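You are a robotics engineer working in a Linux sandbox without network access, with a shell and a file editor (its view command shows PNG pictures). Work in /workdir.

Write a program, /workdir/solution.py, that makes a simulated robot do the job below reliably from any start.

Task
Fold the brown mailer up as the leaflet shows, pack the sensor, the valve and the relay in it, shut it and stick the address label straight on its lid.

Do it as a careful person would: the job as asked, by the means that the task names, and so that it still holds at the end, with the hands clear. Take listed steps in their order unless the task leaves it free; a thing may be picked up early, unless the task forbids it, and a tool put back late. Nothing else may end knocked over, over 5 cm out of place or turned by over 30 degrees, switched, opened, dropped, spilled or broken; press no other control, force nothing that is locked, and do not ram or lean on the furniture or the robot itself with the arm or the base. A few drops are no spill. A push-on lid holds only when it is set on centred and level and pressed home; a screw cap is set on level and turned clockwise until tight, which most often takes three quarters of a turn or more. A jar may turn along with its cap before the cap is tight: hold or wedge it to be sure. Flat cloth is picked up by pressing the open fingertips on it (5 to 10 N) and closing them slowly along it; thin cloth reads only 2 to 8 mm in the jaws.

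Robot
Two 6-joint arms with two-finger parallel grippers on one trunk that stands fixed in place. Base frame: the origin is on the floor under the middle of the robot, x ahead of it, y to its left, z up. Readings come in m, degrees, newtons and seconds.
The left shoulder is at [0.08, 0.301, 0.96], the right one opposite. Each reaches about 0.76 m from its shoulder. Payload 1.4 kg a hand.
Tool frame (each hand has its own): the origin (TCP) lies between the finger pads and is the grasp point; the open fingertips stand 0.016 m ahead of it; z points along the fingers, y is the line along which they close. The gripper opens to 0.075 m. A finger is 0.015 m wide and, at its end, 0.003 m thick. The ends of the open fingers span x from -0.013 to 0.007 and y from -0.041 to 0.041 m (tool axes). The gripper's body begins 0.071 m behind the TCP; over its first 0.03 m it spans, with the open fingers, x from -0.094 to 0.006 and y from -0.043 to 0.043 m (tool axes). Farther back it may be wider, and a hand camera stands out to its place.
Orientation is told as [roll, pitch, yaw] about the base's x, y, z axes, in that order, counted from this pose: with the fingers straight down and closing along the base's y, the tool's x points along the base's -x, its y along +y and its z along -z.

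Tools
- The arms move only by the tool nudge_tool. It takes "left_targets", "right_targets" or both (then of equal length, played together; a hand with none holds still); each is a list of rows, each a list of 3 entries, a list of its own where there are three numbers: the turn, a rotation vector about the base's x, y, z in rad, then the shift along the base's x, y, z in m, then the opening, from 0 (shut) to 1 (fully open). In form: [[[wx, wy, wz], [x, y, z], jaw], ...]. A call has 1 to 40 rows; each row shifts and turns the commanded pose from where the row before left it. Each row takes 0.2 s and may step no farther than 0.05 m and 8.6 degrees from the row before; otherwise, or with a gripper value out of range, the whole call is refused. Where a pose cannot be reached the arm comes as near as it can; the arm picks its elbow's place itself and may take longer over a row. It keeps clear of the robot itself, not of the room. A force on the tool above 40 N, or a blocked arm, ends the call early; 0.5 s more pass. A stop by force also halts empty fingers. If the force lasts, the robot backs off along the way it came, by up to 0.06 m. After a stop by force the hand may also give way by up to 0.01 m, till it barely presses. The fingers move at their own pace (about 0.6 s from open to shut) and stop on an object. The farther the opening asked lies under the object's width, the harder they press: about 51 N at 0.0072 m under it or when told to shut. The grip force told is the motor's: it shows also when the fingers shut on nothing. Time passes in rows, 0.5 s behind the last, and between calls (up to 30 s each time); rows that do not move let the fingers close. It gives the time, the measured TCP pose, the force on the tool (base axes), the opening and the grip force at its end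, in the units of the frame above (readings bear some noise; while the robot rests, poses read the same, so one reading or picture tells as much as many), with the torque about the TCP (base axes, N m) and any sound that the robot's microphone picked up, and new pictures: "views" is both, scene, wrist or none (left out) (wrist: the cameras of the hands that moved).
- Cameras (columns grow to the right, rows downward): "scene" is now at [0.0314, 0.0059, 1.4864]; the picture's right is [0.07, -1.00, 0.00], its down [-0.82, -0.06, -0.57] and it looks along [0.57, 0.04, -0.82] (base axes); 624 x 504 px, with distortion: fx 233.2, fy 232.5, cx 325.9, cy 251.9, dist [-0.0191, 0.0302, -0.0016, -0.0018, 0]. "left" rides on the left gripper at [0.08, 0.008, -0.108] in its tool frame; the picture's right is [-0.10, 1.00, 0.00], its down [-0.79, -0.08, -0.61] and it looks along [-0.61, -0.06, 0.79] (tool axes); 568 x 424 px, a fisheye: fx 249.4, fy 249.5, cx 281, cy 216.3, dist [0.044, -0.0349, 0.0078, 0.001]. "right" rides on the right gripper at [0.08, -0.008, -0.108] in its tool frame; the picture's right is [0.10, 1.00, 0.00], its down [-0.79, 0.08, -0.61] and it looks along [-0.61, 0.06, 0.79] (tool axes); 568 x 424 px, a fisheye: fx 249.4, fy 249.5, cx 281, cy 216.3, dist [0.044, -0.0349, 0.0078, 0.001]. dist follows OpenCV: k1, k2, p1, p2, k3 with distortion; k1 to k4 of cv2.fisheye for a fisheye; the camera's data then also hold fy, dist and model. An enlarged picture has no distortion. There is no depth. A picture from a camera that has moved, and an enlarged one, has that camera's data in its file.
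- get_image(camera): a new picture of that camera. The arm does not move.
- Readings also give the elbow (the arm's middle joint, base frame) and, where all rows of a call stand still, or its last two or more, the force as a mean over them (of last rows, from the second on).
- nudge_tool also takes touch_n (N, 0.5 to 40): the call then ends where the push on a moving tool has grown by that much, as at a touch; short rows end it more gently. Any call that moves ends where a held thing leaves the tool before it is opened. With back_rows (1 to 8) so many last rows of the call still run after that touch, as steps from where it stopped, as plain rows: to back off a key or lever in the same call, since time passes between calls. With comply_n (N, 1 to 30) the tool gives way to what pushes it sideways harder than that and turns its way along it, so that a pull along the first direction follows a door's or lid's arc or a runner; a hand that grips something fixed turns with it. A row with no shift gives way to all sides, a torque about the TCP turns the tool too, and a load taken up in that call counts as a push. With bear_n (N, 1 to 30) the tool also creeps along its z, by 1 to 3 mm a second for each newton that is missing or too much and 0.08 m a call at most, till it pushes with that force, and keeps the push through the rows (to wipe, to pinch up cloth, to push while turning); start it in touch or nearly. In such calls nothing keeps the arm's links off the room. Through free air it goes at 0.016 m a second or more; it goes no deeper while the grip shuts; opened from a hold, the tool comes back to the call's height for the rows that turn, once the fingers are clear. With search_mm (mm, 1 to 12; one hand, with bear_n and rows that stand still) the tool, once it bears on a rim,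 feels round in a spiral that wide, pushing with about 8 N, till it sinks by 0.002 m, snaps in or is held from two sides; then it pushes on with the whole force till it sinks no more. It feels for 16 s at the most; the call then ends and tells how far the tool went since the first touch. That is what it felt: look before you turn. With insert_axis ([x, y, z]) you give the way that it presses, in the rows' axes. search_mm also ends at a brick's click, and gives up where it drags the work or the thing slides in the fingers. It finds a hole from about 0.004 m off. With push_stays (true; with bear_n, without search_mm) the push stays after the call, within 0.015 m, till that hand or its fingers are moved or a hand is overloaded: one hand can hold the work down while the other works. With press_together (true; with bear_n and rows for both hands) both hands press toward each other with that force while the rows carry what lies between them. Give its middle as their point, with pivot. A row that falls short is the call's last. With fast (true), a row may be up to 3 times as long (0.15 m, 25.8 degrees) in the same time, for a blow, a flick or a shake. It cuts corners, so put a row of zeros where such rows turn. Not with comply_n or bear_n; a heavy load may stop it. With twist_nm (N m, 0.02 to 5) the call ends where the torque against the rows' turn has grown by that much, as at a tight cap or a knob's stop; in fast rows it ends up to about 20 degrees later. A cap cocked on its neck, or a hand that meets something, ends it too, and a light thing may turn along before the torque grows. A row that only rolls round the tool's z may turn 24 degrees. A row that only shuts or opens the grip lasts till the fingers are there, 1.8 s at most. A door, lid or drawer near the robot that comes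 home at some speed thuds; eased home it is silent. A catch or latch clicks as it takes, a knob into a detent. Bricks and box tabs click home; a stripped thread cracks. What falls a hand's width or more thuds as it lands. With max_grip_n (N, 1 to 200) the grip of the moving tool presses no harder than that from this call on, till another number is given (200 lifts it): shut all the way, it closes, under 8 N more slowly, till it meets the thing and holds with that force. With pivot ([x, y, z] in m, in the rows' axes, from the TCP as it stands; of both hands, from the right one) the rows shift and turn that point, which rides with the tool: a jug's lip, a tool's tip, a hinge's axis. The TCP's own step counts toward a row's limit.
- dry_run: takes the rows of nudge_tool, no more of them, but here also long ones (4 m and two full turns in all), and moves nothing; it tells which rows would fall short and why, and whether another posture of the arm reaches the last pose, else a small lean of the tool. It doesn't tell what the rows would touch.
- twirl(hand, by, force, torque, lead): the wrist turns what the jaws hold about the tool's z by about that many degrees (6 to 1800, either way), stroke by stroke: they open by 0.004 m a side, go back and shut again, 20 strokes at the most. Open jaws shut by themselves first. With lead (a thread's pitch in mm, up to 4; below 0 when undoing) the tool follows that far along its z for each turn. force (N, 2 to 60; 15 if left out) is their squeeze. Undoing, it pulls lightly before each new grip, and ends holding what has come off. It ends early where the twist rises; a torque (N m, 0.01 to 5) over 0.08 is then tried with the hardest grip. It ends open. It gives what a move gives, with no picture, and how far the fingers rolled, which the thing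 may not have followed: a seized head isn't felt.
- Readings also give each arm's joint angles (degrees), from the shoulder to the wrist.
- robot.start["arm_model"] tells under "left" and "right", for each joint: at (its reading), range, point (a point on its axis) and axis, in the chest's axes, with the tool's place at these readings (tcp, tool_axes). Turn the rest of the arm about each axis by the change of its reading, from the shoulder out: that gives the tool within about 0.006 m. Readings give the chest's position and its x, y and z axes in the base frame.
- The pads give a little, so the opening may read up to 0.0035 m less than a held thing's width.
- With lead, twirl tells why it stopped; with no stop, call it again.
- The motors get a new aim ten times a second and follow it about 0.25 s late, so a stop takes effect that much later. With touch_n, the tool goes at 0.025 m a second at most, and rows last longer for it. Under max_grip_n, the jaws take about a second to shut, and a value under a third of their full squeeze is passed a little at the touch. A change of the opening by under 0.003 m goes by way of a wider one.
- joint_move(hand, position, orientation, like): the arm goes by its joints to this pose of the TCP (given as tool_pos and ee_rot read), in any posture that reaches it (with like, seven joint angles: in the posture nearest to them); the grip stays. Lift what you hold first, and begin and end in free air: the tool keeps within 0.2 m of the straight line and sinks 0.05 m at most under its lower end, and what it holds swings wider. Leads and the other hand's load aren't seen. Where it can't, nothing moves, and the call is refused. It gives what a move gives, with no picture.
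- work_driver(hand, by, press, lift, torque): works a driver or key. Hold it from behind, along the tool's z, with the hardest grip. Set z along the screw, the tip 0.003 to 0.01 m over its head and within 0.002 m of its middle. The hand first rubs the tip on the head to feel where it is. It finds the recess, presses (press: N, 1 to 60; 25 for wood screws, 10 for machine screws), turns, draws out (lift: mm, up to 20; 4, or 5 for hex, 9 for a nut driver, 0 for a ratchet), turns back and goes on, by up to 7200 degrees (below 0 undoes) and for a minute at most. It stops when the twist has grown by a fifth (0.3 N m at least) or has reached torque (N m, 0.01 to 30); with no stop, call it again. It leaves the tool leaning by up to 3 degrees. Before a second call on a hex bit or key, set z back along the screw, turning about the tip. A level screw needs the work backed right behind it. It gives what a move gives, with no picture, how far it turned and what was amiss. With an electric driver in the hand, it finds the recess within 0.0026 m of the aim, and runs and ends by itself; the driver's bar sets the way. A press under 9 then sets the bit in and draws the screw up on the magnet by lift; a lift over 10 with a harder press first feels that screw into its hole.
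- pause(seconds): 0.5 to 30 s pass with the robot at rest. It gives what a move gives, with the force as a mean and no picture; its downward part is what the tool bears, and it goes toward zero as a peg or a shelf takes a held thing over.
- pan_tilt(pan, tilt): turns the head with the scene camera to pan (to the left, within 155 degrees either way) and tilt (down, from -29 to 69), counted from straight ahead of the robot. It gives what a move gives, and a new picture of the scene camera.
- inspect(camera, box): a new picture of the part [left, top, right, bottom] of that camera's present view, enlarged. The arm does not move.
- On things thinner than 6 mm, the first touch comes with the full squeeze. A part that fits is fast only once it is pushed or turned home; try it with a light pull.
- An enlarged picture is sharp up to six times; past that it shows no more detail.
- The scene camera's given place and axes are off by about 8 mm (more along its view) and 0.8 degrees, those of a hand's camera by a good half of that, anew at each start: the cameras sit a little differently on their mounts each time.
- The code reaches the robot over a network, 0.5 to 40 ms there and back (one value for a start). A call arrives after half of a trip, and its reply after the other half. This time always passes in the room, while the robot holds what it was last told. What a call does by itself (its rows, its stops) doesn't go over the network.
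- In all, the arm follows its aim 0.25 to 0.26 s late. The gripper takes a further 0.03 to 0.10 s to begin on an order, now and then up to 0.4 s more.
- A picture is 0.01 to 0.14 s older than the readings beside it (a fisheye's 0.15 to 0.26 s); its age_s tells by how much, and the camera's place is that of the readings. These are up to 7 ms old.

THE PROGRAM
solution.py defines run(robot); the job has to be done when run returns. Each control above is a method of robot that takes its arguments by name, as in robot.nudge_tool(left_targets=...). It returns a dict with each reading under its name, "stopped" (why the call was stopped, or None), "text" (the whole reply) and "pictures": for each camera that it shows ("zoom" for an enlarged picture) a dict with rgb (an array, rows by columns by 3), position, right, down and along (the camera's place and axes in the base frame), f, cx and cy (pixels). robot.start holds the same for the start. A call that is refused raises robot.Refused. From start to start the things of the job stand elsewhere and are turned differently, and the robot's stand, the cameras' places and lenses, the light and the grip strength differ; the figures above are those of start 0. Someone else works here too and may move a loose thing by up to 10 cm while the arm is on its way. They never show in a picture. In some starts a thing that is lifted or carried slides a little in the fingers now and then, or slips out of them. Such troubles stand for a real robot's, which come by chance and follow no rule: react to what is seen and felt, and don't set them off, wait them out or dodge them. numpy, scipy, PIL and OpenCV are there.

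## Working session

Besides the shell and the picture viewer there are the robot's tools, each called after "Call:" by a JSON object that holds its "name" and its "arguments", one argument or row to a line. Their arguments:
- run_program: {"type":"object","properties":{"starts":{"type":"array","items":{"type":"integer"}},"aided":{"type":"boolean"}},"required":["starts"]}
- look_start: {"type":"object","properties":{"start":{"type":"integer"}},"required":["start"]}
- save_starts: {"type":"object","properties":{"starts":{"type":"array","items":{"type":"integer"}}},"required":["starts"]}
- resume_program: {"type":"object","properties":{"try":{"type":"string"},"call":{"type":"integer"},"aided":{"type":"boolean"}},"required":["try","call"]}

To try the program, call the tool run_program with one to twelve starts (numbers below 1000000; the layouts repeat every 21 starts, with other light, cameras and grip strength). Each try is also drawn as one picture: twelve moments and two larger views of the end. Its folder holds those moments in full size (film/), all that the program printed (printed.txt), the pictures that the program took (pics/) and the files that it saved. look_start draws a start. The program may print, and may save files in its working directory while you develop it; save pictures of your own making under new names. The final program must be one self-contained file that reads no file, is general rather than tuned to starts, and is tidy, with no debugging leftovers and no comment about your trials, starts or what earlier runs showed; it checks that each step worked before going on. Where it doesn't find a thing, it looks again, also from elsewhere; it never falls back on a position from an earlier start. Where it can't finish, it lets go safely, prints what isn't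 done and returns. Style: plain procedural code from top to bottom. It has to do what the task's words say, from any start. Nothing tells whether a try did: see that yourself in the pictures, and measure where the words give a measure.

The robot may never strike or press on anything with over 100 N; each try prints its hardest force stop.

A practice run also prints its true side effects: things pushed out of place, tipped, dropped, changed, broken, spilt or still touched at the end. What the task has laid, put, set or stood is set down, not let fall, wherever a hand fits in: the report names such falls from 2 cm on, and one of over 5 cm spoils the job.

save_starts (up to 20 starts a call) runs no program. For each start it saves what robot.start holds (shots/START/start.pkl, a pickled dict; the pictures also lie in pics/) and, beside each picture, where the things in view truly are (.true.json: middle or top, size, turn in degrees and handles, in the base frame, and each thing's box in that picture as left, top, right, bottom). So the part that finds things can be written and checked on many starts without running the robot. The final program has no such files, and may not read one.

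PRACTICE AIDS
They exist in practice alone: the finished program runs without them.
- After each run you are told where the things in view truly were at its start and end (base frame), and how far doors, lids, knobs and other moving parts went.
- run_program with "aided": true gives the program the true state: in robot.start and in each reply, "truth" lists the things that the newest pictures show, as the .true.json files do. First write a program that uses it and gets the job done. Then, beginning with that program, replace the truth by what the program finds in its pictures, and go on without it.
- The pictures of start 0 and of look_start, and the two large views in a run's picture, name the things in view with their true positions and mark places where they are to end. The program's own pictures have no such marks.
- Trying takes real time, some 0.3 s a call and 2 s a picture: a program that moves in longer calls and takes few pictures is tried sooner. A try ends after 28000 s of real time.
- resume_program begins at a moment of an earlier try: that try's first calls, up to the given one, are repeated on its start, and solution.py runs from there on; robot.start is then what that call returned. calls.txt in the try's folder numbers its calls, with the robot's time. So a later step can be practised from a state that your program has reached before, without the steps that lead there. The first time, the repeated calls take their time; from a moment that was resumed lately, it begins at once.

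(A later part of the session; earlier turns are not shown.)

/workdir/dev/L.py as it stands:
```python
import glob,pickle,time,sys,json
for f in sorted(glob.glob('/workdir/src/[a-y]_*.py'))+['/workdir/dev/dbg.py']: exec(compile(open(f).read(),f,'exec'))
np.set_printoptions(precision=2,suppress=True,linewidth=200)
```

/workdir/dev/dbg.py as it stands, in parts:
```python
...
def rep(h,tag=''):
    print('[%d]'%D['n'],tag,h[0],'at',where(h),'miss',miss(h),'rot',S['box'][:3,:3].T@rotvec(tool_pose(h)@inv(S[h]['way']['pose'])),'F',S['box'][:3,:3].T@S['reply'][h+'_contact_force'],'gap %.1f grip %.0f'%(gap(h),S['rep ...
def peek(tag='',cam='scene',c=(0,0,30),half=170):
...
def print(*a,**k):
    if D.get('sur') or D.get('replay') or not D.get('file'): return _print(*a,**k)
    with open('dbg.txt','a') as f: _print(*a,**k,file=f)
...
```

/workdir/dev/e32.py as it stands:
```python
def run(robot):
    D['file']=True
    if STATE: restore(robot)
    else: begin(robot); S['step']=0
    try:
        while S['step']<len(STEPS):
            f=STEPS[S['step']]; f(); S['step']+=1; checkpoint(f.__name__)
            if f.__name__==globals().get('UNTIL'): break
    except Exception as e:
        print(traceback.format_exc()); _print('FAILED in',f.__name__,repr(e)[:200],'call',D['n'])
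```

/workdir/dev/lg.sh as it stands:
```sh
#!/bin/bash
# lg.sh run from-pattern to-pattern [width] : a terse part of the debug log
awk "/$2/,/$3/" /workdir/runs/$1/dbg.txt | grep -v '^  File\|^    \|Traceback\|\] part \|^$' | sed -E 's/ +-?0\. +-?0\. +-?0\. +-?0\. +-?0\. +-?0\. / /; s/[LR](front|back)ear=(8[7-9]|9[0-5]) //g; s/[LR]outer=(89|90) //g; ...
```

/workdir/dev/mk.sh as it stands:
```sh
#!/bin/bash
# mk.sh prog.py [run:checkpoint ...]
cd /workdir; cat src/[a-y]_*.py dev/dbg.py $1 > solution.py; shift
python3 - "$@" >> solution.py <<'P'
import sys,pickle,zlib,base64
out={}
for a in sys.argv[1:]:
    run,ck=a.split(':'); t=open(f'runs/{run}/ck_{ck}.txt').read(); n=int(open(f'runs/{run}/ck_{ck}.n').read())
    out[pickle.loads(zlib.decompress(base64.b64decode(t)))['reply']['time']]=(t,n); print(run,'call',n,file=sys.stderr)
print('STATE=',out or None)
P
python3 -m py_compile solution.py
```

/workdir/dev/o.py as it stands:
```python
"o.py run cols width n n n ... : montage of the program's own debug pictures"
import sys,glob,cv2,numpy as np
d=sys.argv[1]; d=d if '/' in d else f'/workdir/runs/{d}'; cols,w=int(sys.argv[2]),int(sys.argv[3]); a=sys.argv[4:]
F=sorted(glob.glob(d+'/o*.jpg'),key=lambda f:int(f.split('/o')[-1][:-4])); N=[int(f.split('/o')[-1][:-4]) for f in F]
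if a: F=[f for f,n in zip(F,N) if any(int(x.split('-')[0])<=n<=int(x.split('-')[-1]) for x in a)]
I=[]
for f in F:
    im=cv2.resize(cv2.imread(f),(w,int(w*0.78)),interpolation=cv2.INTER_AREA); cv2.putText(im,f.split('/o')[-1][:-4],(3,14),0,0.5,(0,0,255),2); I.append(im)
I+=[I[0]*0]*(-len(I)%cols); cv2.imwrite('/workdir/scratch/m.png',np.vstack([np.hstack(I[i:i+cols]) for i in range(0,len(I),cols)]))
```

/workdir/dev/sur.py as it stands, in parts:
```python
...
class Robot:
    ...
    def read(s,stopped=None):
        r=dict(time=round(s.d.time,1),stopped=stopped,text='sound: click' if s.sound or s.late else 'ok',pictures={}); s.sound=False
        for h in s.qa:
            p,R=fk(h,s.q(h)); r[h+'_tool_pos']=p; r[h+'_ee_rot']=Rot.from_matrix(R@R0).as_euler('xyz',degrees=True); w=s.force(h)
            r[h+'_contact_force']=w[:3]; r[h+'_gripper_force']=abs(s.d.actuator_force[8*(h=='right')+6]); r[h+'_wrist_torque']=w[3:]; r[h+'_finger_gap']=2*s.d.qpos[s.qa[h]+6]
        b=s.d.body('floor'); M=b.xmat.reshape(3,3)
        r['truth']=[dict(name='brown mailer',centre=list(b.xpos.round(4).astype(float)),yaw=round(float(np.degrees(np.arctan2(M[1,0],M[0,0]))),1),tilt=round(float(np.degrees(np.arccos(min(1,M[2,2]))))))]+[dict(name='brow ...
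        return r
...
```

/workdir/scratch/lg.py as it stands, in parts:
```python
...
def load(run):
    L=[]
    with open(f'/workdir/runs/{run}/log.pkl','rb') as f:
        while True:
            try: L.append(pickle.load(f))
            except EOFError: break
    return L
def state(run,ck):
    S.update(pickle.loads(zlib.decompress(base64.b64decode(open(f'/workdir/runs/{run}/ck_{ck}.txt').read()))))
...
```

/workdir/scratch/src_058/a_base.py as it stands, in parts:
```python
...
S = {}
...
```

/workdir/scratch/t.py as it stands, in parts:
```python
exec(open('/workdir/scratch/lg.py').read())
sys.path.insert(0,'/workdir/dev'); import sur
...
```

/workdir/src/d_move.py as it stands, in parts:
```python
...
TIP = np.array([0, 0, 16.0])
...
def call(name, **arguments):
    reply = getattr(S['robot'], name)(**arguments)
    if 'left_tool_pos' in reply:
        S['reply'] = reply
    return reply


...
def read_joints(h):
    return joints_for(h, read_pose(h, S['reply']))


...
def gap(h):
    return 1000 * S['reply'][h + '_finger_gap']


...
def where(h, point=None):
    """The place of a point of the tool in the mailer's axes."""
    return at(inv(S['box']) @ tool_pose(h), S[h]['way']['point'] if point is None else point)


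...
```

```bash
cd /workdir; cat src/h_lid.py src/i_label.py; cat scratch/lg.py
```

```text
# ---------------------------------------------------------------- shutting the lid

CORNER = 40  # how far from the tuck flap's crease the fingertips lie
BIAS, RAD = 0.5, 1
TUCK = 114  # how far the tuck flap is bent; it clears the front wall from 105 degrees on


def lid_angle():
    return S['folds']['back'] + S['folds'].get('lid', 0) - 90


def panel(name, lid, **more):
    """The pose of a panel with the lid at an angle from upright; in the end the back wall gives way."""
    back = np.interp(lid, [20, 50], [S['folds']['back'], 88])
    return S['box'] @ panel_poses({**S['folds'], 'back': back, 'lid': lid + 90 - back, **more})[name]


def backed(w, by, **more):
    """The same way, drawn back along the fingers."""
    return shifted(w, -by * Z, np.zeros(3), frame=w['pose'], **more)


def steer(h, hold, ways, step=8):
    """Like pinned, but after each way the command is corrected by what the hand has missed it by."""
    for w in ways:
        pinned(h, hold, [w], step)
        debug('steer', miss(h), S['box'][:3, :3].T @ S[h]['trim'][:3])
        S[h]['trim'][:3] = np.clip(S[h]['trim'][:3] - 0.6 * S['box'][:3, :3] @ miss(h), -30, 30)


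def on_wing(h, angle, down=0):
    """The way that pinches a wing of the upright lid."""
    s, name = SIDE[h], 'wing' + LETTER[h]
    w = aim([-116 * s, 194, CARD / 2], [s * sin(62), -cos(62), 0], -s * Z, frame=panel(name, lid_angle(), **{name: angle}), jaw=0)
    return {**w, 'force': -down * Z}


def turn_wings():
    """Pinches both wings and turns them in, one after the other."""
    travel(**{h: [shifted(backed(on_wing(h, 0), 60), [-40 * SIDE[h], 0, 20], jaw=40), backed(on_wing(h, 0), 45)] for h in SIDE})
    move(step=12, **{h: [backed(on_wing(h, 0), 0)] for h in SIDE})
    for h in SIDE:
        settle(h, close=2, tries=2)
    move(rest=2, **{h: [on_wing(h, 0)] for h in SIDE})
    rep('left', 'pinch'); rep('right', 'pinch')
    there = (60, 80, 100, 115, 115, 100, 80, 55)
    angles = [(a, a) for a in (0, 20, 40)] + [(a, 40) for a in there] + [(55, a) for a in there]
    move(step=14, **{h: [on_wing(h, pair[i], 1) for pair in angles] for i, h in enumerate(SIDE)})
    move(step=15, **{h: [on_wing(h, 55)] + [backed(on_wing(h, 55), 0, jaw=30)] * 2 + [backed(on_wing(h, 55), 50)] for h in SIDE})
    S['folds'].update(wingL=55, wingR=55)
    park()


def round_wing(h, angle, effort=1):
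    """The way of one finger on a wing's outer face, while the other one comes behind the lid."""
    s = SIDE[h]
    along, normal = -s * X * cos(angle) + Z * sin(angle), s * X * sin(angle) + Z * cos(angle)
    place = [-82.7 * s, 186, CARD / 2] + 40 * along - 2 * normal
    jaw = place[2] + np.interp(angle, [90, 135], [12, 2])
    force = np.interp(angle, [50, 100, 140, 170], [0, 5, 5, 0]) * s * X + np.interp(angle, [50, 70, 100], [0, 1, 0]) * Z
    return aim(place, [s * sin(70), -cos(70), 0], -s * Z, [-6, -s * jaw / 2, 16], effort * force, panel('lid', lid_angle()), jaw=jaw)


def flatten_wing(h):
    """Squeezes a wing flat onto the lid, so that it then stays square to it."""
    s, g = SIDE[h], OTHER[h]
    hold = aim([30 * s, -61, 42], [-0.45 * s, 0, -1], -s * Y, force=-14 * Z, jaw=0)
    rest = S['folds']['wing' + LETTER[h]]
    first = round_wing(h, rest - 12, 0)
    travel(**{h: [shifted(first, [-60 * s, 0, 20], jaw=first['jaw']), shifted(first, -10 * s * X)], g: [idle(hold, 90, jaw=30), idle(hold, 40)]})
    move(step=10, **{h: [first], g: [idle(hold)] + [idle(hold, jaw=0)] * 3 + [hold]})
    steer(h, hold, [round_wing(h, a) for a in np.linspace(rest + 10, 135, 5)], 9)
    peek('swept', c=(0, 40, 110), half=200)
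    pinned(h, hold, [round_wing(h, 150), shifted(round_wing(h, 178), -8 * s * X, jaw=0)] + [shifted(round_wing(h, 178), -8 * s * X, jaw=0)] * 3, 9)
    rep(h, 'flat'); peek('flat', c=(0, 40, 110), half=200)
    S[h]['trim'] = np.zeros(6)
    pinned(h, hold, [shifted(round_wing(h, a, 0), -8 * s * X, jaw=round_wing(h, a)['jaw']) for a in (165, 145, 125, 105)] + [
        shifted(round_wing(h, 90, 0), [-15 * s, -5, 0], jaw=70), shifted(round_wing(h, 90, 0), [-70 * s, -5, 20])], 14)
    lift(90, **{g: 30})
    S['folds']['wing' + LETTER[h]] = 95
    park()


def on_rim(h):
    """The way of shut fingers that hold the box down by the top of a side wall."""
    s = SIDE[h]
    return aim([-90 * s, -25, 69], [s * sin(42), 0.25, -cos(42)], -X, [3, 2.5 * s, 16], -14 * Z, jaw=0)


def hold_rim():
    hold = on_rim('right')
    travel(right=[shifted(backed(hold, 70), -30 * Y, jaw=0), idle(hold, 10)])
    settle('right', close=1)
    move(step=8, right=[idle(hold), hold])
    return hold


def turn_tuck(hold):
    """Pinches the tuck flap and turns it forward, while the lid leans back to give the wrist room."""
    upright = lid_angle()

    def pinch(lid, tuck, push=0):
        return aim([-38, 274, CARD / 2], [sin(40), -cos(40), 0], -Z, frame=panel('tuck', lid, tuck=tuck), jaw=0) | {
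            'force': -push * panel('lid', lid)[:3, 2]}

    first = pinch(upright, S['folds'].get('tuck', 0))
    travel(left=[shifted(backed(first, 55), -50 * X, jaw=40), backed(first, 50)])
    move(step=10, left=[backed(first, 0)])
    settle('left', close=2, tries=2)
    move(rest=2, left=[first])
    back = next(a for a in range(-24, -46, -2) if margin('left', pinch(a, TUCK + 2)['pose']) > 1 or a < -42)
    pinned('left', hold, [pinch(upright + t * (back - upright), t * (TUCK + 2), 1.5 + 1.5 * t) for t in np.linspace(0.15, 1, 8)], 10)
    rep('left', 'turned %d' % back); peek('turned', c=(0, 40, 110), half=200)
    rest = 0.56 * TUCK - 7
    pinned('left', hold, [pinch(back + t * (25 - back), TUCK + t * (rest - 22 - TUCK), 3 - 4.5 * t) for t in np.linspace(0.2, 1, 5)], 14)
    free = backed(pinch(8, rest), 0, jaw=30)
    pinned('left', hold, [pinch(8, rest), free, free, backed(free, 55), shifted(backed(free, 55), -60 * X)], 15)
    S['folds'].update(lid=98 - S['folds']['back'], tuck=rest)


def astride(place, lean, point, force, jaw):
    """The way of the left hand, which comes from the side and has its fingers one behind the other."""
    return aim(place, 1.8 * X + Y * sin(lean) - Z * cos(lean), Y * cos(lean) + Z * sin(lean), point, force, jaw=jaw)


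def on_corner(lid, tuck, effort=1):
    """The way with one fingertip on the lid and one on the tuck flap, and the crease between them close to the palm."""
    L, T = (inv(S['box']) @ panel(name, lid, tuck=tuck) for name in ('lid', 'tuck'))
    rear, front = at(L, [25, 239 - CORNER, -0.5]), at(T, [25, 239 + CORNER, -0.5])
    push = np.interp(tuck, [S['folds']['tuck'], TUCK], [0, 3.5])
    force = push * T[:3, 2] + (180 - push * (CORNER + 115 * cos(tuck))) / (115 - CORNER) * L[:3, 2] - BIAS * push * L[:3, 1]
    return astride((rear + front) / 2, max(lid + tuck / 2 - 90, -50), [6, 0, 16], effort * force, np.linalg.norm(rear - front))


def on_lid(lid, lean, force, jaw=OPEN):
    """The way of the rear fingertip on the lid, which pushes square to it."""
    T = inv(S['box']) @ panel('lid', lid)
    return astride(at(T, [25, 239 - CORNER, -0.5]), lean, [6, jaw / 2, 16], force * T[:3, 2], jaw)


def shut_lid(hold):
    """Takes the corner of lid and tuck flap between the fingers, swings it down till the flap is in, and presses it home."""
    lid, tuck = lid_angle(), S['folds']['tuck']
    first = on_corner(lid, tuck, 0)
    travel(left=[shifted(first, [-70, 0, 70], jaw=first['jaw']), shifted(first, [-10, 12, 30])])
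    move(step=10, left=[shifted(first, [0, 4, 4])])
    settle('left', close=2)
    trim = S['left']['trim'].copy()
    for t in np.linspace(0, 1, 6):
        now = max(lid, 26 + 24 * t)
        pinned('left', hold, [on_corner(now, tuck + t * (TUCK - tuck))])
        debug('steer', miss('left'), S['box'][:3, :3].T @ S['left']['trim'][:3])
        along = panel('lid', now)[:3, 1]
        off = S['box'][:3, :3] @ miss('left')
        S['left']['trim'][:3] -= 0.6 * (off - RAD * along * min(off @ along, 0))
    pinned('left', hold, [on_corner(a, TUCK) for a in (56, 62, 68)], 6)
    rep('left'); peek('swing', c=(0, 20, 90), half=170)
    S['left']['trim'] = trim
    pinned('left', hold, [on_lid(70, 25, 3, 56), on_lid(73, 8, 3, 62), on_lid(78, -8, 4, 66)], 6)
    rep('left'); peek('let go', c=(0, 20, 90), half=170)
    said = pinned('left', hold, [on_lid(90, -10, 6, 66), on_lid(90, -10, 11, 66)], 6)
    rep('left', 'pressed'); peek('pressed', c=(0, 20, 60), half=150)
    lift(120, left=66, right=0)
    S['folds'].update(back=90, lid=90, tuck=90)
# ---------------------------------------------------------------- the label
# Its own axes: the origin is its middle, x runs from its free end toward the feeder, z up.

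FEEDER = 75.0  # its height
PINCH = 18  # how much of the label goes between the fingers
DROOP = 11  # how far its other end then hangs down


def best_places(score, count):
    """The highest peaks of a stack of score maps, as (score, map, row, column)."""
    top, peaks = score.max(0), []
    for _ in range(count):
        i, j = np.unravel_index(top.argmax(), top.shape)
        peaks.append((top[i, j], score[:, i, j].argmax(), i, j))
        cv2.circle(top, (int(j), int(i)), 15, -9, -1)
    return peaks


def label_guesses(pic):
    """Places where a pale oblong lies on a dark block."""
    grey = from_above(pic, scene_camera(pic), pic['rgb'].astype(np.float32).mean(2), FEEDER)
    grey = np.clip(grey / np.median(grey[60:160, 130:330]), 0.5, 0.9)
    x, y = np.mgrid[-105:106:3, -105:106:3]
    yaws, score = range(-60, 61, 6), []
    for yaw in yaws:
        u, v = x * cos(yaw) + y * sin(yaw), abs(y * cos(yaw) - x * sin(yaw))
        pale, dark = (abs(u) < 43) & (v < 28), (u > -10) & (u < 75) & (v < 54) & ((u > 49) | (v > 34))
        score.append(cv2.filter2D(grey, -1, pale / pale.sum() - dark / dark.sum()))
    guesses = [flat_pose(100 + 3 * i, -700 + 3 * j, yaws[k], TABLE + FEEDER) for s, k, i, j in best_places(np.array(score), 12) if s > 0.2]
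    return [guess for guess in guesses if on_table(guess[:3, 3], 0)][:2]


def fit_label(pic, camera, guess, droop=0):
    """The pose of the label in its plane, from its pale rim; None where that does not show."""
    t = np.linspace(-0.9, 0.9, 20)[:, None]
    sides = ((45 * X, 30 * Y), (-45 * X, 30 * Y), (30 * Y, 45 * X), (-30 * Y, 45 * X))
    rim, out = np.vstack([a + t * b for a, b in sides]), np.vstack([unit(a) + 0 * t for a, _ in sides])
    rim[:, 2] = -droop * ((rim[:, 0] + 45 - PINCH).clip(0) / (90 - PINCH)) ** 1.5
    grey = np.log(pic['rgb'].astype(np.float32).mean(2) + 10)
    for reach in (9, 5, 3, 2, 2):
        steps = np.arange(-reach - 1, reach + 1.1, 0.25)
        line = sample(grey, project(pic, at(inv(camera) @ guess, rim[:, None] + steps[:, None] * out[:, None])))
        fall = (line[:, :-8] - line[:, 8:]).clip(0) * (line[:, :-8] > np.percentile(line, 75) - 0.3)
        steps = steps[4:-4]
        weight = (fall - 0.6 * fall.max(1, keepdims=True)).clip(0) * (abs(steps - steps[fall.argmax(1), None]) < 2)
        offset, good = weight @ steps / (weight.sum(1) + 1e-9), fall.max(1) > 0.12
        J = np.column_stack([out[:, :2], np.radians(np.cross(rim, out)[:, 2])])[good]
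        fit = least_squares(lambda v: np.r_[J @ v - offset[good], v / 20], np.zeros(3), loss='cauchy', f_scale=reach / 3)
        guess = guess @ flat_pose(*fit.x, 0)
    debug('label', guess[:3, 3], round(heading(guess), 1), (abs(fit.fun[:-3]) < 1.2).sum())
    return guess if (abs(fit.fun[:-3]) < 1.2).mean() * len(J) > (0.35 if droop else 0.55) * len(rim) else None


def find_label():
    travel(right=[aside('right')])
    for pan, tilt in ((0, 58), (-25, 55), (-40, 48)):
        S['view'] = prepare(dict(call('pan_tilt', pan=pan, tilt=tilt)['pictures']['scene']))
        for guess in label_guesses(S['view']):
            pic = enlarged(guess[:3, 3], 130)
            label = fit_label(pic, scene_camera(pic), guess)
            if label is not None:
                return label
    raise Failed('the label is not to be seen')


def by_label(label, grasp, pitch, **more):
    """The way of the right hand that pinches the label's free end, which is bent up by the pitch."""
    slant, sign = grasp
    return aim([0, 0, 0], [cos(slant), sin(slant), 0], sign * Z, frame=label @ shift(PINCH - 45, 0, 0) @ turn(Y, pitch), **more)


def least_pitch(label, grasp):
    """The flattest pitch at which the arm can make that pinch, and from 40 mm higher too."""
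    for pitch in range(24, 60, 3):
        if all(roomy('right', by_label(label @ shift(*p), grasp, pitch)['pose']) for p in ((0, 0, 0), (-35, 0, 12), (10, 0, 60))):
            return pitch
    return 99


def on_the_lid():
    """The pose that the label is to have, as the leaflet shows it."""
    return S['box'] @ flat_pose(18, -2, 90, 68)


def take_label(label):
    """Pinches the label's free end and peels it off the feeder; returns how it is held."""
    grasp = min(((slant, sign) for sign in (1, -1) for slant in (20, 10, 0, -10)),
                key=lambda g: least_pitch(label, g) + 1.5 * least_pitch(on_the_lid(), g))
    pitch = least_pitch(label, grasp)
    debug('grasp', grasp, pitch, least_pitch(on_the_lid(), grasp))
    w = by_label(label, grasp, pitch)
    travel(right=[shifted(backed(w, 35), 90 * Z, jaw=36)])
    peek('over', 'right')
    travel(right=[backed(w, 35)])
    settle('right', close=2)
    move(step=8, right=[backed(w, 0)])
    settle('right')
    move(rest=2, right=[{**w, 'jaw': 0}])
    rep('right')
    move(step=6, right=[by_label(label @ shift(x, 0, z), grasp, pitch) for x, z in ((2, 15), (7, 32), (14, 50), (14, 90))])
    return grasp


def lay_label(grasp):
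    """Sets the label's far edge on the lid, and lays the label down from there."""
    goal, free = on_the_lid(), 90 - PINCH
    pitch = least_pitch(goal, grasp)

    def held(height, above=0):
        return by_label(goal @ shift(free - np.sqrt(free ** 2 - height ** 2), 0, height + above), grasp, pitch)

    touch = free * sin(pitch + np.degrees(DROOP / free))
    travel(right=[held(touch, 80), held(touch, 30)])
    settle('right', close=2)
    pic = enlarged(goal[:3, 3] + 60 * Z, 130)
    meant = tool_pose('right') @ inv(by_label(np.eye(4), grasp, 0)['pose'])
    seen = fit_label(pic, scene_camera(pic), meant, DROOP)
    peek('hover', c=(0, 0, 68), half=130)
    fix = np.eye(4)
    if seen is not None:
        debug('off', (inv(meant) @ seen)[:2, 3], heading(inv(meant) @ seen))
    down = [{**w, 'pose': w['pose'] @ fix} for w in [held(touch, 14), held(touch, 4)] + [held(h) for h in np.linspace(touch, 12, 5)]]
    move(step=6, right=down[:1])
    rep('right')
    move(step=4, right=down[1:4])
    move(step=4, right=down[3:])
    rep('right'); peek('laid', c=(0, 0, 68), half=130)
    hold = aim([16, 22, 68], [sin(40), 0, -cos(40)], Y, [6, 0, 16], -8 * Z, jaw=0)
    travel(left=[shifted(idle(hold, 70), -40 * X, jaw=0), idle(hold, 15)])
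    move(step=6, left=[idle(hold), hold])
    move(step=4, right=[{**down[-1], 'jaw': 10}] * 2 + [shifted(down[-1], -12 * Y)])
    move(step=5, right=[shifted(down[-1], [0, -30, 2]), shifted(down[-1], [10, -35, 50])])
    lift(30, left=0)


def press_label():
    """Presses the label on with both fingertips, from its middle outward."""
    def tips(y, jaw, up=0, force=0):
        return aim([18, y, 68 + up], -Z, -X, force=-force * Z, jaw=jaw)

    hold = on_rim('left')
    travel(left=[idle(hold, 30), idle(hold, 10)], right=[S['right']['way']])
    move(step=8, left=[idle(hold), hold])
    travel(right=[tips(0, 20, 60), tips(0, 20, 10)])
    settle('right', close=1.5)
    spots = [(y, jaw) for jaw in (20, 50) for y in (0, 13, 26, 38, -13, -26, -38)]
    move(step=15, right=[tips(*spot, *dab) for spot in spots for dab in ((8, 0), (0, 0), (0, 7), (0, 0), (8, 0))])
    lift(left=0, right=50)
    park()


exec(open('/workdir/dev/L.py').read())
def load(run):
    L=[]
    with open(f'/workdir/runs/{run}/log.pkl','rb') as f:
        while True:
            try: L.append(pickle.load(f))
            except EOFError: break
    return L
def state(run,ck):
    S.update(pickle.loads(zlib.decompress(base64.b64decode(open(f'/workdir/runs/{run}/ck_{ck}.txt').read()))))
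def pics(run):
    out=[]
    for n,r in load(run):
        for k,p in r.get('pictures',{}).items():
            p=dict(p); p['rgb']=cv2.imdecode(p['rgb'],1); p['truth']={t['name']:t for t in r.get('truth') or []}; p['key']=k; out.append(p)
    return out
def bright(im,q=93): return np.clip(im*(225/np.percentile(im,q)),0,255).astype('u1')
```

```bash
cd /workdir; dev/mk.sh dev/e32.py 060_start8:second_side
```

```text
060_start8 call 247
```

Call:
{"name": "resume_program", "arguments": {
  "try": "060_start8",
  "call": 247,
  "aided": true
}}

```text
start 8: the program ran to its end; ended at 797 s after 177 calls; force stops 0; side effects: none; picture: runs/061_start8/film.png
truly, at the start (base frame, m): brown mailer middle [0.453, -0.067, 0.741], turned -68.0 degrees; sensor middle [0.482, 0.248, 0.748], turned 136.0 degrees; brown mailer inside top [0.457, -0.065, 0.743], turned -68.0 degrees; valve middle [0.578, 0.277, 0.749], turned -152.0 degrees; relay middle [0.592, 0.194, 0.75], turned 34.0 degrees; address label middle [0.413, -0.461, 0.815], turned -59.0 degrees; brown mailer front wall middle [0.369, -0.101, 0.741], turned to 0.0 degrees (shut 90.0, open 0.0); brown mailer left front ear middle [0.326, 0.007, 0.741], turned to -0.0 degrees (shut 90.0, open 0.0); brown mailer right front ear middle [0.414, -0.208, 0.741], turned to -0.0 degrees (shut 90.0, open 0.0); brown mailer left outer wall middle [0.406, 0.05, 0.741], turned to -0.0 degrees (shut 90.0, open 0.0); brown mailer right outer wall middle [0.501, -0.183, 0.741], turned to -0.0 degrees (shut 90.0, open 0.0); brown mailer left wall top middle [0.392, 0.083, 0.741], turned to 0.0 degrees (shut 90.0, open 0.0); brown mailer right wall top middle [0.514, -0.217, 0.741], turned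 to 0.0 degrees (shut 90.0, open 0.0); brown mailer left inner wall middle [0.379, 0.116, 0.741], turned to 0.0 degrees (shut 90.0, open 0.0); brown mailer back wall middle [0.538, -0.032, 0.741], turned to -0.0 degrees (shut 90.0, open 0.0); brown mailer right inner wall middle [0.528, -0.249, 0.741], turned to 0.0 degrees (shut 90.0, open 0.0)
truly, at the end (base frame, m): brown mailer middle [0.422, 0.016, 0.741], turned -90.0 degrees; sensor middle [0.42, 0.011, 0.751], turned -179.0 degrees; brown mailer inside top [0.426, 0.016, 0.743], turned -90.0 degrees; valve middle [0.422, 0.066, 0.752], turned 179.0 degrees; relay middle [0.43, -0.043, 0.753], turned 0.0 degrees; address label middle [0.45, -0.026, 0.831], turned -82.0 degrees; label feeder middle [0.445, -0.442, 0.777], turned -59.0 degrees; brown mailer left wall top middle [0.422, 0.107, 0.807], turned to 88.1 degrees (shut 90.0, open 0.0); brown mailer left front ear middle [0.388, 0.107, 0.774], turned to 89.5 degrees (shut 90.0, open 0.0); brown mailer left lid wing middle [0.426, 0.098, 0.816], turned to 90.4 degrees (shut 90.0, open 0.0); brown mailer left outer wall middle [0.422, 0.11, 0.774], turned to 89.5 degrees (shut 90.0, open 0.0); brown mailer right wall top middle [0.421, -0.074, 0.807], turned to 88.4 degrees (shut 90.0, open 0.0); brown mailer left inner wall middle [0.422, 0.103, 0.775], turned to 91.2 degrees (shut 90.0, open 0.0); brown mailer right front ear middle [0.387, -0.073, 0.774], turned to 89.5 degrees (shut 90.0, open 0.0); brown mailer right lid wing middle [0.425, -0.065, 0.816], turned to 90.8 degrees (shut 90.0, open 0.0); brown mailer right outer wall middle [0.421, -0.077, 0.774], turned to 89.5 degrees (shut 90.0, open 0.0)
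truly, parts that move: brown mailer front wall turns from 90 (shut) to 0 (open) degrees: 0 at the start, 0 to 90.7 on the way, 87.4 at the end; brown mailer left front ear turns from 90 (shut) to 0 (open) degrees: -0 at the start, -0 to 91.7 on the way, 89.5 at the end; brown mailer right front ear turns from 90 (shut) to 0 (open) degrees: -0 at the start, -0 to 92.1 on the way, 89.5 at the end; brown mailer left outer wall turns from 90 (shut) to 0 (open) degrees: -0 at the start, -0 to 90.4 on the way, 89.5 at the end; brown mailer right outer wall turns from 90 (shut) to 0 (open) degrees: -0 at the start, -0 to 90.4 on the way, 89.5 at the end; brown mailer left wall top turns from 90 (shut) to 0 (open) degrees: 0 at the start, 0 to 98.2 on the way, 88.1 at the end; brown mailer right wall top turns from 90 (shut) to 0 (open) degrees: 0 at the start, 0 to 90.9 on the way, 88.4 at the end; brown mailer left inner wall turns from 90 (shut) to 0 (open) degrees: 0 at the start, 0 to 109.4 on the way, 91.2 at the end
```

View /workdir/runs/061_start8/film.png

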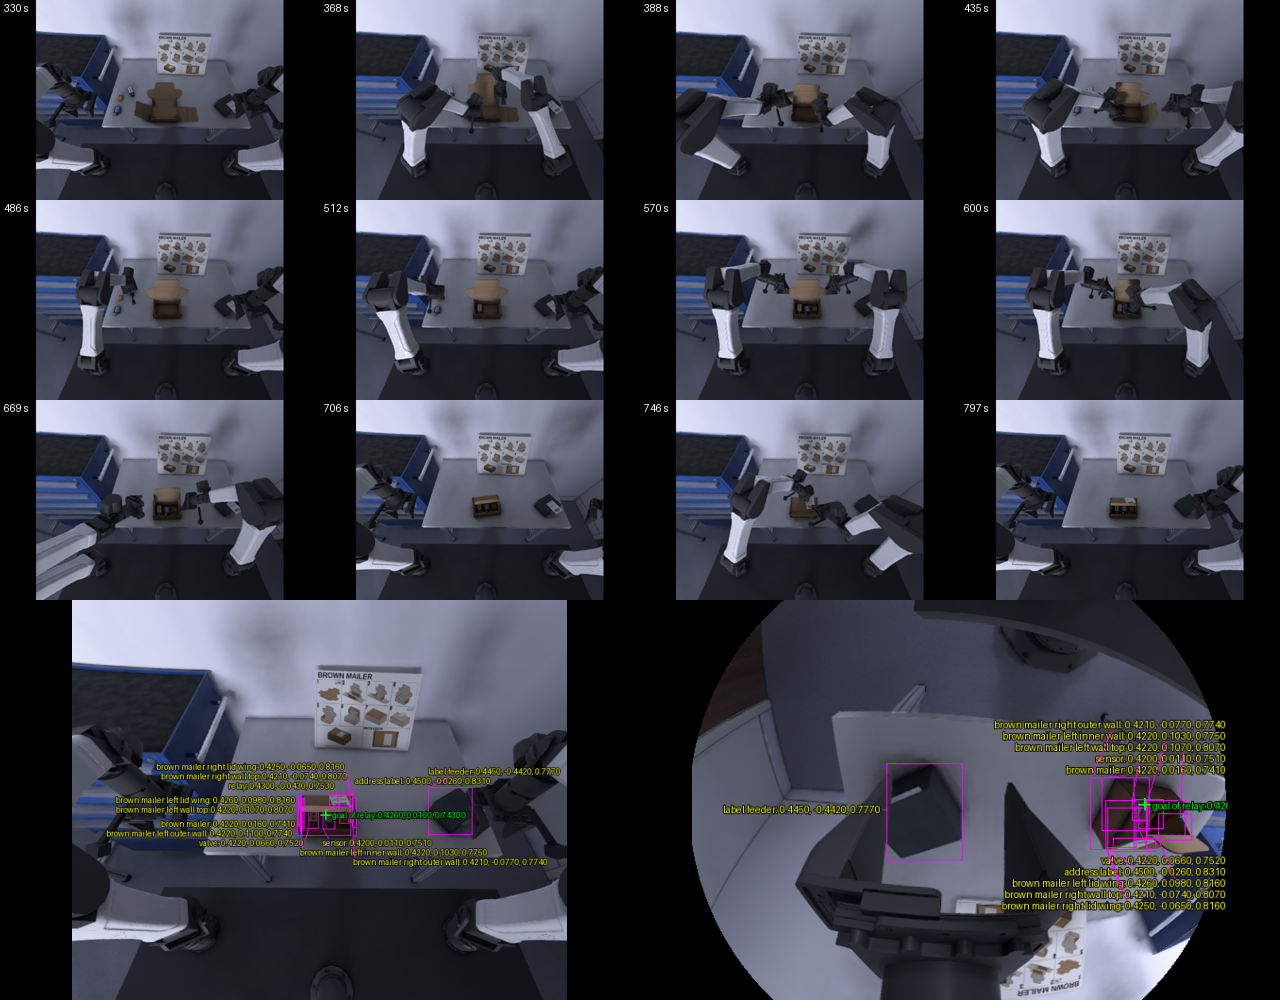

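```bash
cd /workdir; dev/lg.sh 061_start8 '.' 'zzzz' 230 | grep -v steer; ls runs/061_start8
```

```text
[253] look [ 1.5 -0.6 0.4] {'lid': 1} 0.78 | Rwalltop=89 Rinner=90 Lwalltop=88 box[-2. -1. 1.] y1 t0
[254] carry valve left 35 27 | Rwalltop=89 Rinner=90 Lwalltop=88 box[-4. -0. 1.] y1 t0
[257] seen (array([0.7, 0.3]), 0) | Lwalltop=88 Linner=91 back=84 box[-4. -0. 1.] y1 t0
[259] grip l at [-281.9 164.8 12. ] miss [0.9 0.2 0.5] rot [-0.1 0.2 -0.3] F [ 0.5 -0.1 3.2] gap 26.1 grip 58
[265] down l at [-51.7 3.1 21. ] miss [-2.7 1.1 2.7] rot [-0.1 0.6 0.3] F [ 0.7 -1.2 4.3] gap 26.1 grip 58
[271] look [-0.5 0.3 -0. ] {'lid': 1} 0.76 | Rwalltop=89 Rinner=90 Lwalltop=88 box[-5. -0. 1.] y1 t0
[272] packed valve True (array([-53.5, 6.6]), -87) [('v', [-52.0, 4.0, 12.0], -91, 0)] | Rwalltop=89 Rinner=90 Lwalltop=88 box[-4. -1. 1.] y1 t0
[273] carry relay left 35 -3 | Rwalltop=89 Rinner=90 Lwalltop=88 box[-4. -1. 1.] y1 t0
[276] seen (array([-4.4, -2.7]), -6) | Lwalltop=88 Linner=91 back=84 Rwalltop=89 box[-4. -1. 1.] y1 t0
[278] grip l at [-352.4 101.9 11. ] miss [-0.2 -1.9 -0.5] rot [-0.3 -0. -0.4] F [ 0.1 -0.6 1.8] gap 27.1 grip 58
[285] down l at [51.9 3.8 23.2] miss [2.9 1.8 4.9] rot [ 0.7 -0.9 0. ] F [-1.8 -1.4 0.9] gap 27.3 grip 58
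[291] look [-0. 0. -0.] {'lid': 1} 0.76 | Rwalltop=89 Lwalltop=88 Rinner=90 box[-4. -1. 1.] y1 t0
[292] packed relay True (array([56. , 12.3]), 93) [('v', [-52.0, 4.0, 12.0], -91, 0), ('r', [56.0, 14.0, 13.0], 90, 0)] | Rwalltop=89 Rinner=90 Lwalltop=88 box[-4. -1. 1.] y1 t0
[293] carry sensor left 35 0 | Rwalltop=89 Rinner=90 Lwalltop=88 box[-4. -1. 1.] y1 t0
[296] seen (array([-4.9, -1.9]), 0) | Lwalltop=88 Linner=91 front=91 back=84 box[-4. -1. 1.] y1 t0
[298] grip l at [-353.3 -3.8 10.7] miss [ 0.5 -3.8 -0.8] rot [-0.7 -0.3 -0.1] F [-0.2 0.2 1.2] gap 41.7 grip 57
[304] down l at [ 1.1 1.9 17.1] miss [ 1.1 -0.1 2.6] rot [ 0.3 0. -0.2] F [-0.6 -0.2 4.2] gap 41.4 grip 58
[310] look [-0.1 0. -0. ] {'lid': 1} 0.75 | Rwalltop=89 Lwalltop=88 Rinner=90 box[-4. -1. 1.] y1 t0
[311] packed sensor True (array([1.7, 9.5]), -90) [('v', [-53.0, 4.0, 12.0], -91, 0), ('r', [56.0, 14.0, 13.0], 90, 0), ('s', [2.0, 2.0, 11.0], -88, 0)] | Rwalltop=89 Lwalltop=88 Rinner=90 box[-4. -1. 1.] y1 t0
CHECKPOINT packing call 311 t 561.4
[316] pinch l at [-116.4 72.5 135.8] miss [-0.4 0.6 -0.1] rot [-0.3 -0.1 0.5] F [-1.9 5.1 -0.9] gap 2.0 grip 58
[316] pinch r at [116.6 72.4 135. ] miss [ 0.6 0.5 -0.9] rot [-0.1 -0.2 -0.1] F [ 0.6 2.3 -0.5] gap 2.1 grip 58
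[321] look [0.8 2. 0. ] {'lid': 1, 'wingL': 55, 'wingR': 56} 0.78 | Rwalltop=89 Rlidwing=56 Rinner=90 Llidwing=54 Lwalltop=88 box[-3. 1. 1.] y1 t0
[329] swept | Llidwing=131 front=90 lid=-2 Rinner=90 Rwalltop=89 Lwalltop=88 box[-4. -2. 2.] y1 t0
[330] flat l at [-55. 67.3 132.4] miss [-4.2 -0.3 4.2] rot [-1.7 -1.2 -1. ] F [ 1. -5.4 1.5] gap 6.3 grip 7
[331] flat | Llidwing=172 front=90 lid=-2 Rinner=90 Rwalltop=89 Lwalltop=88 box[-4. -2. 1.] y1 t0
[335] look [-0.4 -1.4 0. ] {'lid': 1, 'wingL': 93, 'wingR': 57} 0.75 | Rwalltop=89 Rlidwing=56 Lwalltop=88 Rinner=90 Llidwing=91 box[-4. -2. 1.] y1 t0
[343] swept | Rlidwing=136 front=90 lid=-3 Linner=91 Lwalltop=88 Rwalltop=89 box[-2. -4. 1.] y-0 t0
[344] flat r at [ 54.3 66.5 129.5] miss [ 3.5 -1.7 1.3] rot [-3.3 0.2 0.4] F [-1.6 -6. 1.2] gap 6.5 grip 8
[345] flat | Rlidwing=172 front=90 lid=-4 Linner=91 Lwalltop=88 Rwalltop=89 box[-2. -4. 1.] y-0 t0
[349] look [ 1.2 -4. -0.7] {'lid': 0, 'wingL': 93, 'wingR': 93} 0.74 | Rwalltop=89 Rlidwing=92 Rinner=91 Lwalltop=88 Llidwing=91 box[-2. -4. 1.] y-0 t0
CHECKPOINT wings call 349 t 641.6
[360] turned -28 l at [-57.3 78.5 249.6] miss [-19.3 -6.3 80.6] rot [ 7.2 -5.9 4.3] F [-2.2 0.6 10.9] gap 0.2 grip 44
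[361] turned | Rwalltop=89 Rinner=90 Rlidwing=92 tuckflap=7 front=90 Llidwing=91 lid=8 box[-6. -4. 1.] y3 t0
[364] look [-2.5 -4. 2.5] {'lid': 3, 'tuck': 57} 0.69 | Rwalltop=89 Rinner=90 Rlidwing=92 front=90 lid=15 back=86 Llidwing=91 box[-6. -4. 1.] y3 t0
[376] l at [24.5 -5.2 66.9] miss [ -0.5 21.5 -16.1] rot [-13.1 7.8 -4.4] F [ -1.7 -14.5 23.5] gap 64.6 grip 56
[377] swing | tuckflap=-68 Rwalltop=89 lid=101 front=90 Rinner=90 Rlidwing=91 back=84 box[-5. 22. 1.] y-0 t0
[378] l at [44.2 -1.6 64.5] miss [ 19.2 10.1 -19.5] rot [-1.3 5.7 -3. ] F [-1.5 -4.6 3.7] gap 65.8 grip 0
[379] let go | tuckflap=-70 Rwalltop=89 front=88 Rinner=91 Rlidwing=91 lid=98 back=84 box[-5. 15. 1.] y7 t0
[380] pressed l at [44.8 -7.9 58. ] miss [ 19.8 5.8 -10.4] rot [-3.9 4.3 -3.2] F [-4.3 -4.8 15.6] gap 65.8 grip 0
[381] pressed | tuckflap=-67 Rwalltop=89 front=88 Rinner=91 Rlidwing=91 lid=101 back=84 box[-5. 15. 1.] y7 t0
[384] look [-2.6 26.7 6.3] {'lid': 90} 0.53 | Rwalltop=89 Lwalltop=88 Rlidwing=91 Llidwing=91 Rinner=91 box[-6. 27. 1.] y7 t0
CHECKPOINT lid call 384 t 702.9
[387] label [ 410. -463.3 815. ] 29.9 80 | Lwalltop=88 Llidwing=91 Linner=91 tuckflap=-44 box[-3. 0. 1.] y1 t0
[387] grasp (20, 1) 24 30 | Lwalltop=88 Llidwing=91 Linner=91 tuckflap=-44 box[-3. 0. 1.] y1 t0
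[390] over | Lwalltop=88 Llidwing=91 Linner=91 tuckflap=-44 box[-3. 0. 1.] y1 t0
[397] r at [ 456.1 -119.2 84.6] miss [-1.7 0.1 9.6] rot [ 0.3 2.4 -1.1] F [ 1.5 -0.3 3.3] gap 0.3 grip 58
[401] label [446.5 -28.7 871.7] 7.9 45 | tuckflap=-39 lid=75 Rlidwing=91 Rwalltop=88 Rinner=91 front=88 back=84 box[-22. -9. 1.] y-8 t0
[402] hover | tuckflap=-39 lid=75 Rlidwing=91 Rwalltop=88 Rinner=91 front=88 back=84 box[-22. -9. 1.] y-8 t0
[402] off [-5.6 -3.9] -0.20734521223543964 | tuckflap=-39 lid=75 Rlidwing=91 Rwalltop=88 Rinner=91 front=88 back=84 box[-22. -9. 1.] y-8 t0
[403] r at [ 19.1 -12.3 130.6] miss [1.1 0.9 3.5] rot [ 0.7 0. -0.2] F [0.8 0.4 1.2] gap 0.3 grip 58
[405] r at [ 18.6 -24.8 87.7] miss [0.6 3.2 7.7] rot [ 1.2 0.3 -0.7] F [0.8 0.4 1.8] gap 0.3 grip 57
[406] laid | Rwalltop=88 lid=93 Rlidwing=91 Rinner=91 tuckflap=-33 front=88 back=84 Llidwing=91 box[-22. -9. 1.] y-8 t0
[424] end | Lwalltop=88 Llidwing=90 Rwalltop=88 Linner=91 Rlidwing=91 box[-24. -12. 1.] y-8 t0
CHECKPOINT label call 424 t 797.4
calls.txt
ck_label.n
ck_label.txt
ck_lid.n
ck_lid.txt
ck_packing.n
ck_packing.txt
ck_wings.n
ck_wings.txt
dbg.txt
film
film.png
log.pkl
o253.jpg
o253.pkl
o271.jpg
o271.pkl
o291.jpg
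o291.pkl
o310.jpg
o310.pkl
o321.jpg
o321.pkl
o329.jpg
o331.jpg
o335.jpg
o335.pkl
o343.jpg
o345.jpg
o349.jpg
o349.pkl
o361.jpg
o364.jpg
o364.pkl
o377.jpg
o379.jpg
o381.jpg
o384.jpg
o384.pkl
o390.jpg
o402.jpg
o406.jpg
o424.jpg
pics
printed.txt
solution.py
```

```bash
cd /workdir; cat > scratch/q1.py <<'E'
exec(open('/workdir/scratch/lg.py').read())
import sys
run=sys.argv[1]; ck=sys.argv[2]; n0=int(sys.argv[3]); a,b=int(sys.argv[4]),int(sys.argv[5])
L=load(run); state(run,ck)
for i,(n,r) in enumerate(L):
    k=n0+i+1
    if a<=k<=b and 'left_tool_pos' in r:
        S['reply']=r
        tr={t['name'].replace('brown mailer ',''):t for t in r.get('truth') or []}
        print(k,n,r['time'],'L',where('left',TIP),'gap %.1f'%gap('left'),'q',read_joints('left').round(),'R',where('right',TIP),{k:round(v['now']) for k,v in tr.items() if k in('lid','tuck flap','back wall')}, r['stopped'])
E
python3 scratch/q1.py 061_start8 wings 247 349 365; python3 dev/o.py 061_start8 3 420 349-381; ls runs/061_start8/film
```

```text
350 nudge_tool 645.6 L [-413.59 -150.15  206.48] gap 74.4 q [-22.   1. 107.  73.  92. -23.] R [ 87.61 -26.69  79.5 ] {'back wall': 84, 'lid': -1, 'tuck flap': 0} None
351 nudge_tool 646.4 L [-413.48 -150.26  206.38] gap 74.4 q [-22.   1. 107.  73.  92. -23.] R [ 87.03 -18.3   82.86] {'lid': -1, 'back wall': 84, 'tuck flap': 0} None
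352 nudge_tool 647.0 L [-413.48 -150.26  206.38] gap 74.4 q [-22.   1. 107.  73.  92. -23.] R [ 88.49 -23.39  79.87] {'back wall': 84, 'lid': -1, 'tuck flap': 0} None
353 nudge_tool 647.8 L [-413.48 -150.36  206.38] gap 74.4 q [-22.   1. 107.  73.  92. -23.] R [ 87.64 -26.28  80.81] {'back wall': 84, 'lid': -1, 'tuck flap': 0} None
354 nudge_tool 649.9 L [-413.48 -150.46  206.38] gap 74.4 q [-22.   1. 107.  73.  92. -23.] R [ 89.43 -25.81  70.01] {'back wall': 84, 'lid': -1} None
355 nudge_tool 654.6 L [-64.99 113.44 243.44] gap 39.4 q [ 19.  58.  18.  87.  52. -69.] R [ 89.   -25.89  69.94] {'tuck flap': 0, 'back wall': 84} None
356 nudge_tool 656.1 L [-35.6   93.92 203.91] gap 39.4 q [ 23.  61.  21.  85.  52. -63.] R [ 88.91 -25.99  69.94] {'tuck flap': 2, 'lid': 7} None
357 nudge_tool 657.0 L [-32.33  98.04 222.47] gap 39.4 q [ 23.  60.  18.  86.  52. -63.] R [ 88.88 -25.97  69.96] {'tuck flap': 2, 'lid': 4} None
358 nudge_tool 657.7 L [-31.78  94.64 213.38] gap 39.4 q [ 23.  64.  14.  89.  52. -63.] R [ 88.88 -25.97  69.96] {'tuck flap': 2, 'lid': 5} None
359 nudge_tool 659.2 L [-31.97  93.29 208.26] gap 0.2 q [ 23.  61.  20.  86.  52. -62.] R [ 88.88 -25.97  69.96] {'tuck flap': 1, 'lid': 1} None
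360 nudge_tool 663.3 L [-57.31  78.53 249.55] gap 0.2 q [ 35.  30. 140. -86.  90. -90.] R [ 87.68 -27.64  69.41] {'tuck flap': 7, 'lid': 8} None
362 nudge_tool 665.8 L [-45.13 -32.46 199.45] gap 0.2 q [ 45.  -4. 145. -23.  92. -69.] R [ 88.55 -25.62  69.76] {'tuck flap': 5, 'lid': 38} None
363 nudge_tool 669.2 L [-141.59  -38.47  225.16] gap 30.0 q [ 28. -26. 156. -15.  77. -79.] R [ 88.25 -26.16  69.55] {'lid': 15, 'back wall': 86} None
365 nudge_tool 677.2 L [  6.29  53.06 186.31] gap 72.6 q [ 19.  73.  20.  87.  19. -44.] R [ 87.95 -26.06  69.85] {'tuck flap': -2, 'lid': 8} None
00_330s.png
01_368s.png
02_388s.png
03_435s.png
04_486s.png
05_512s.png
06_570s.png
07_600s.png
08_669s.png
09_706s.png
10_746s.png
11_797s.png
```

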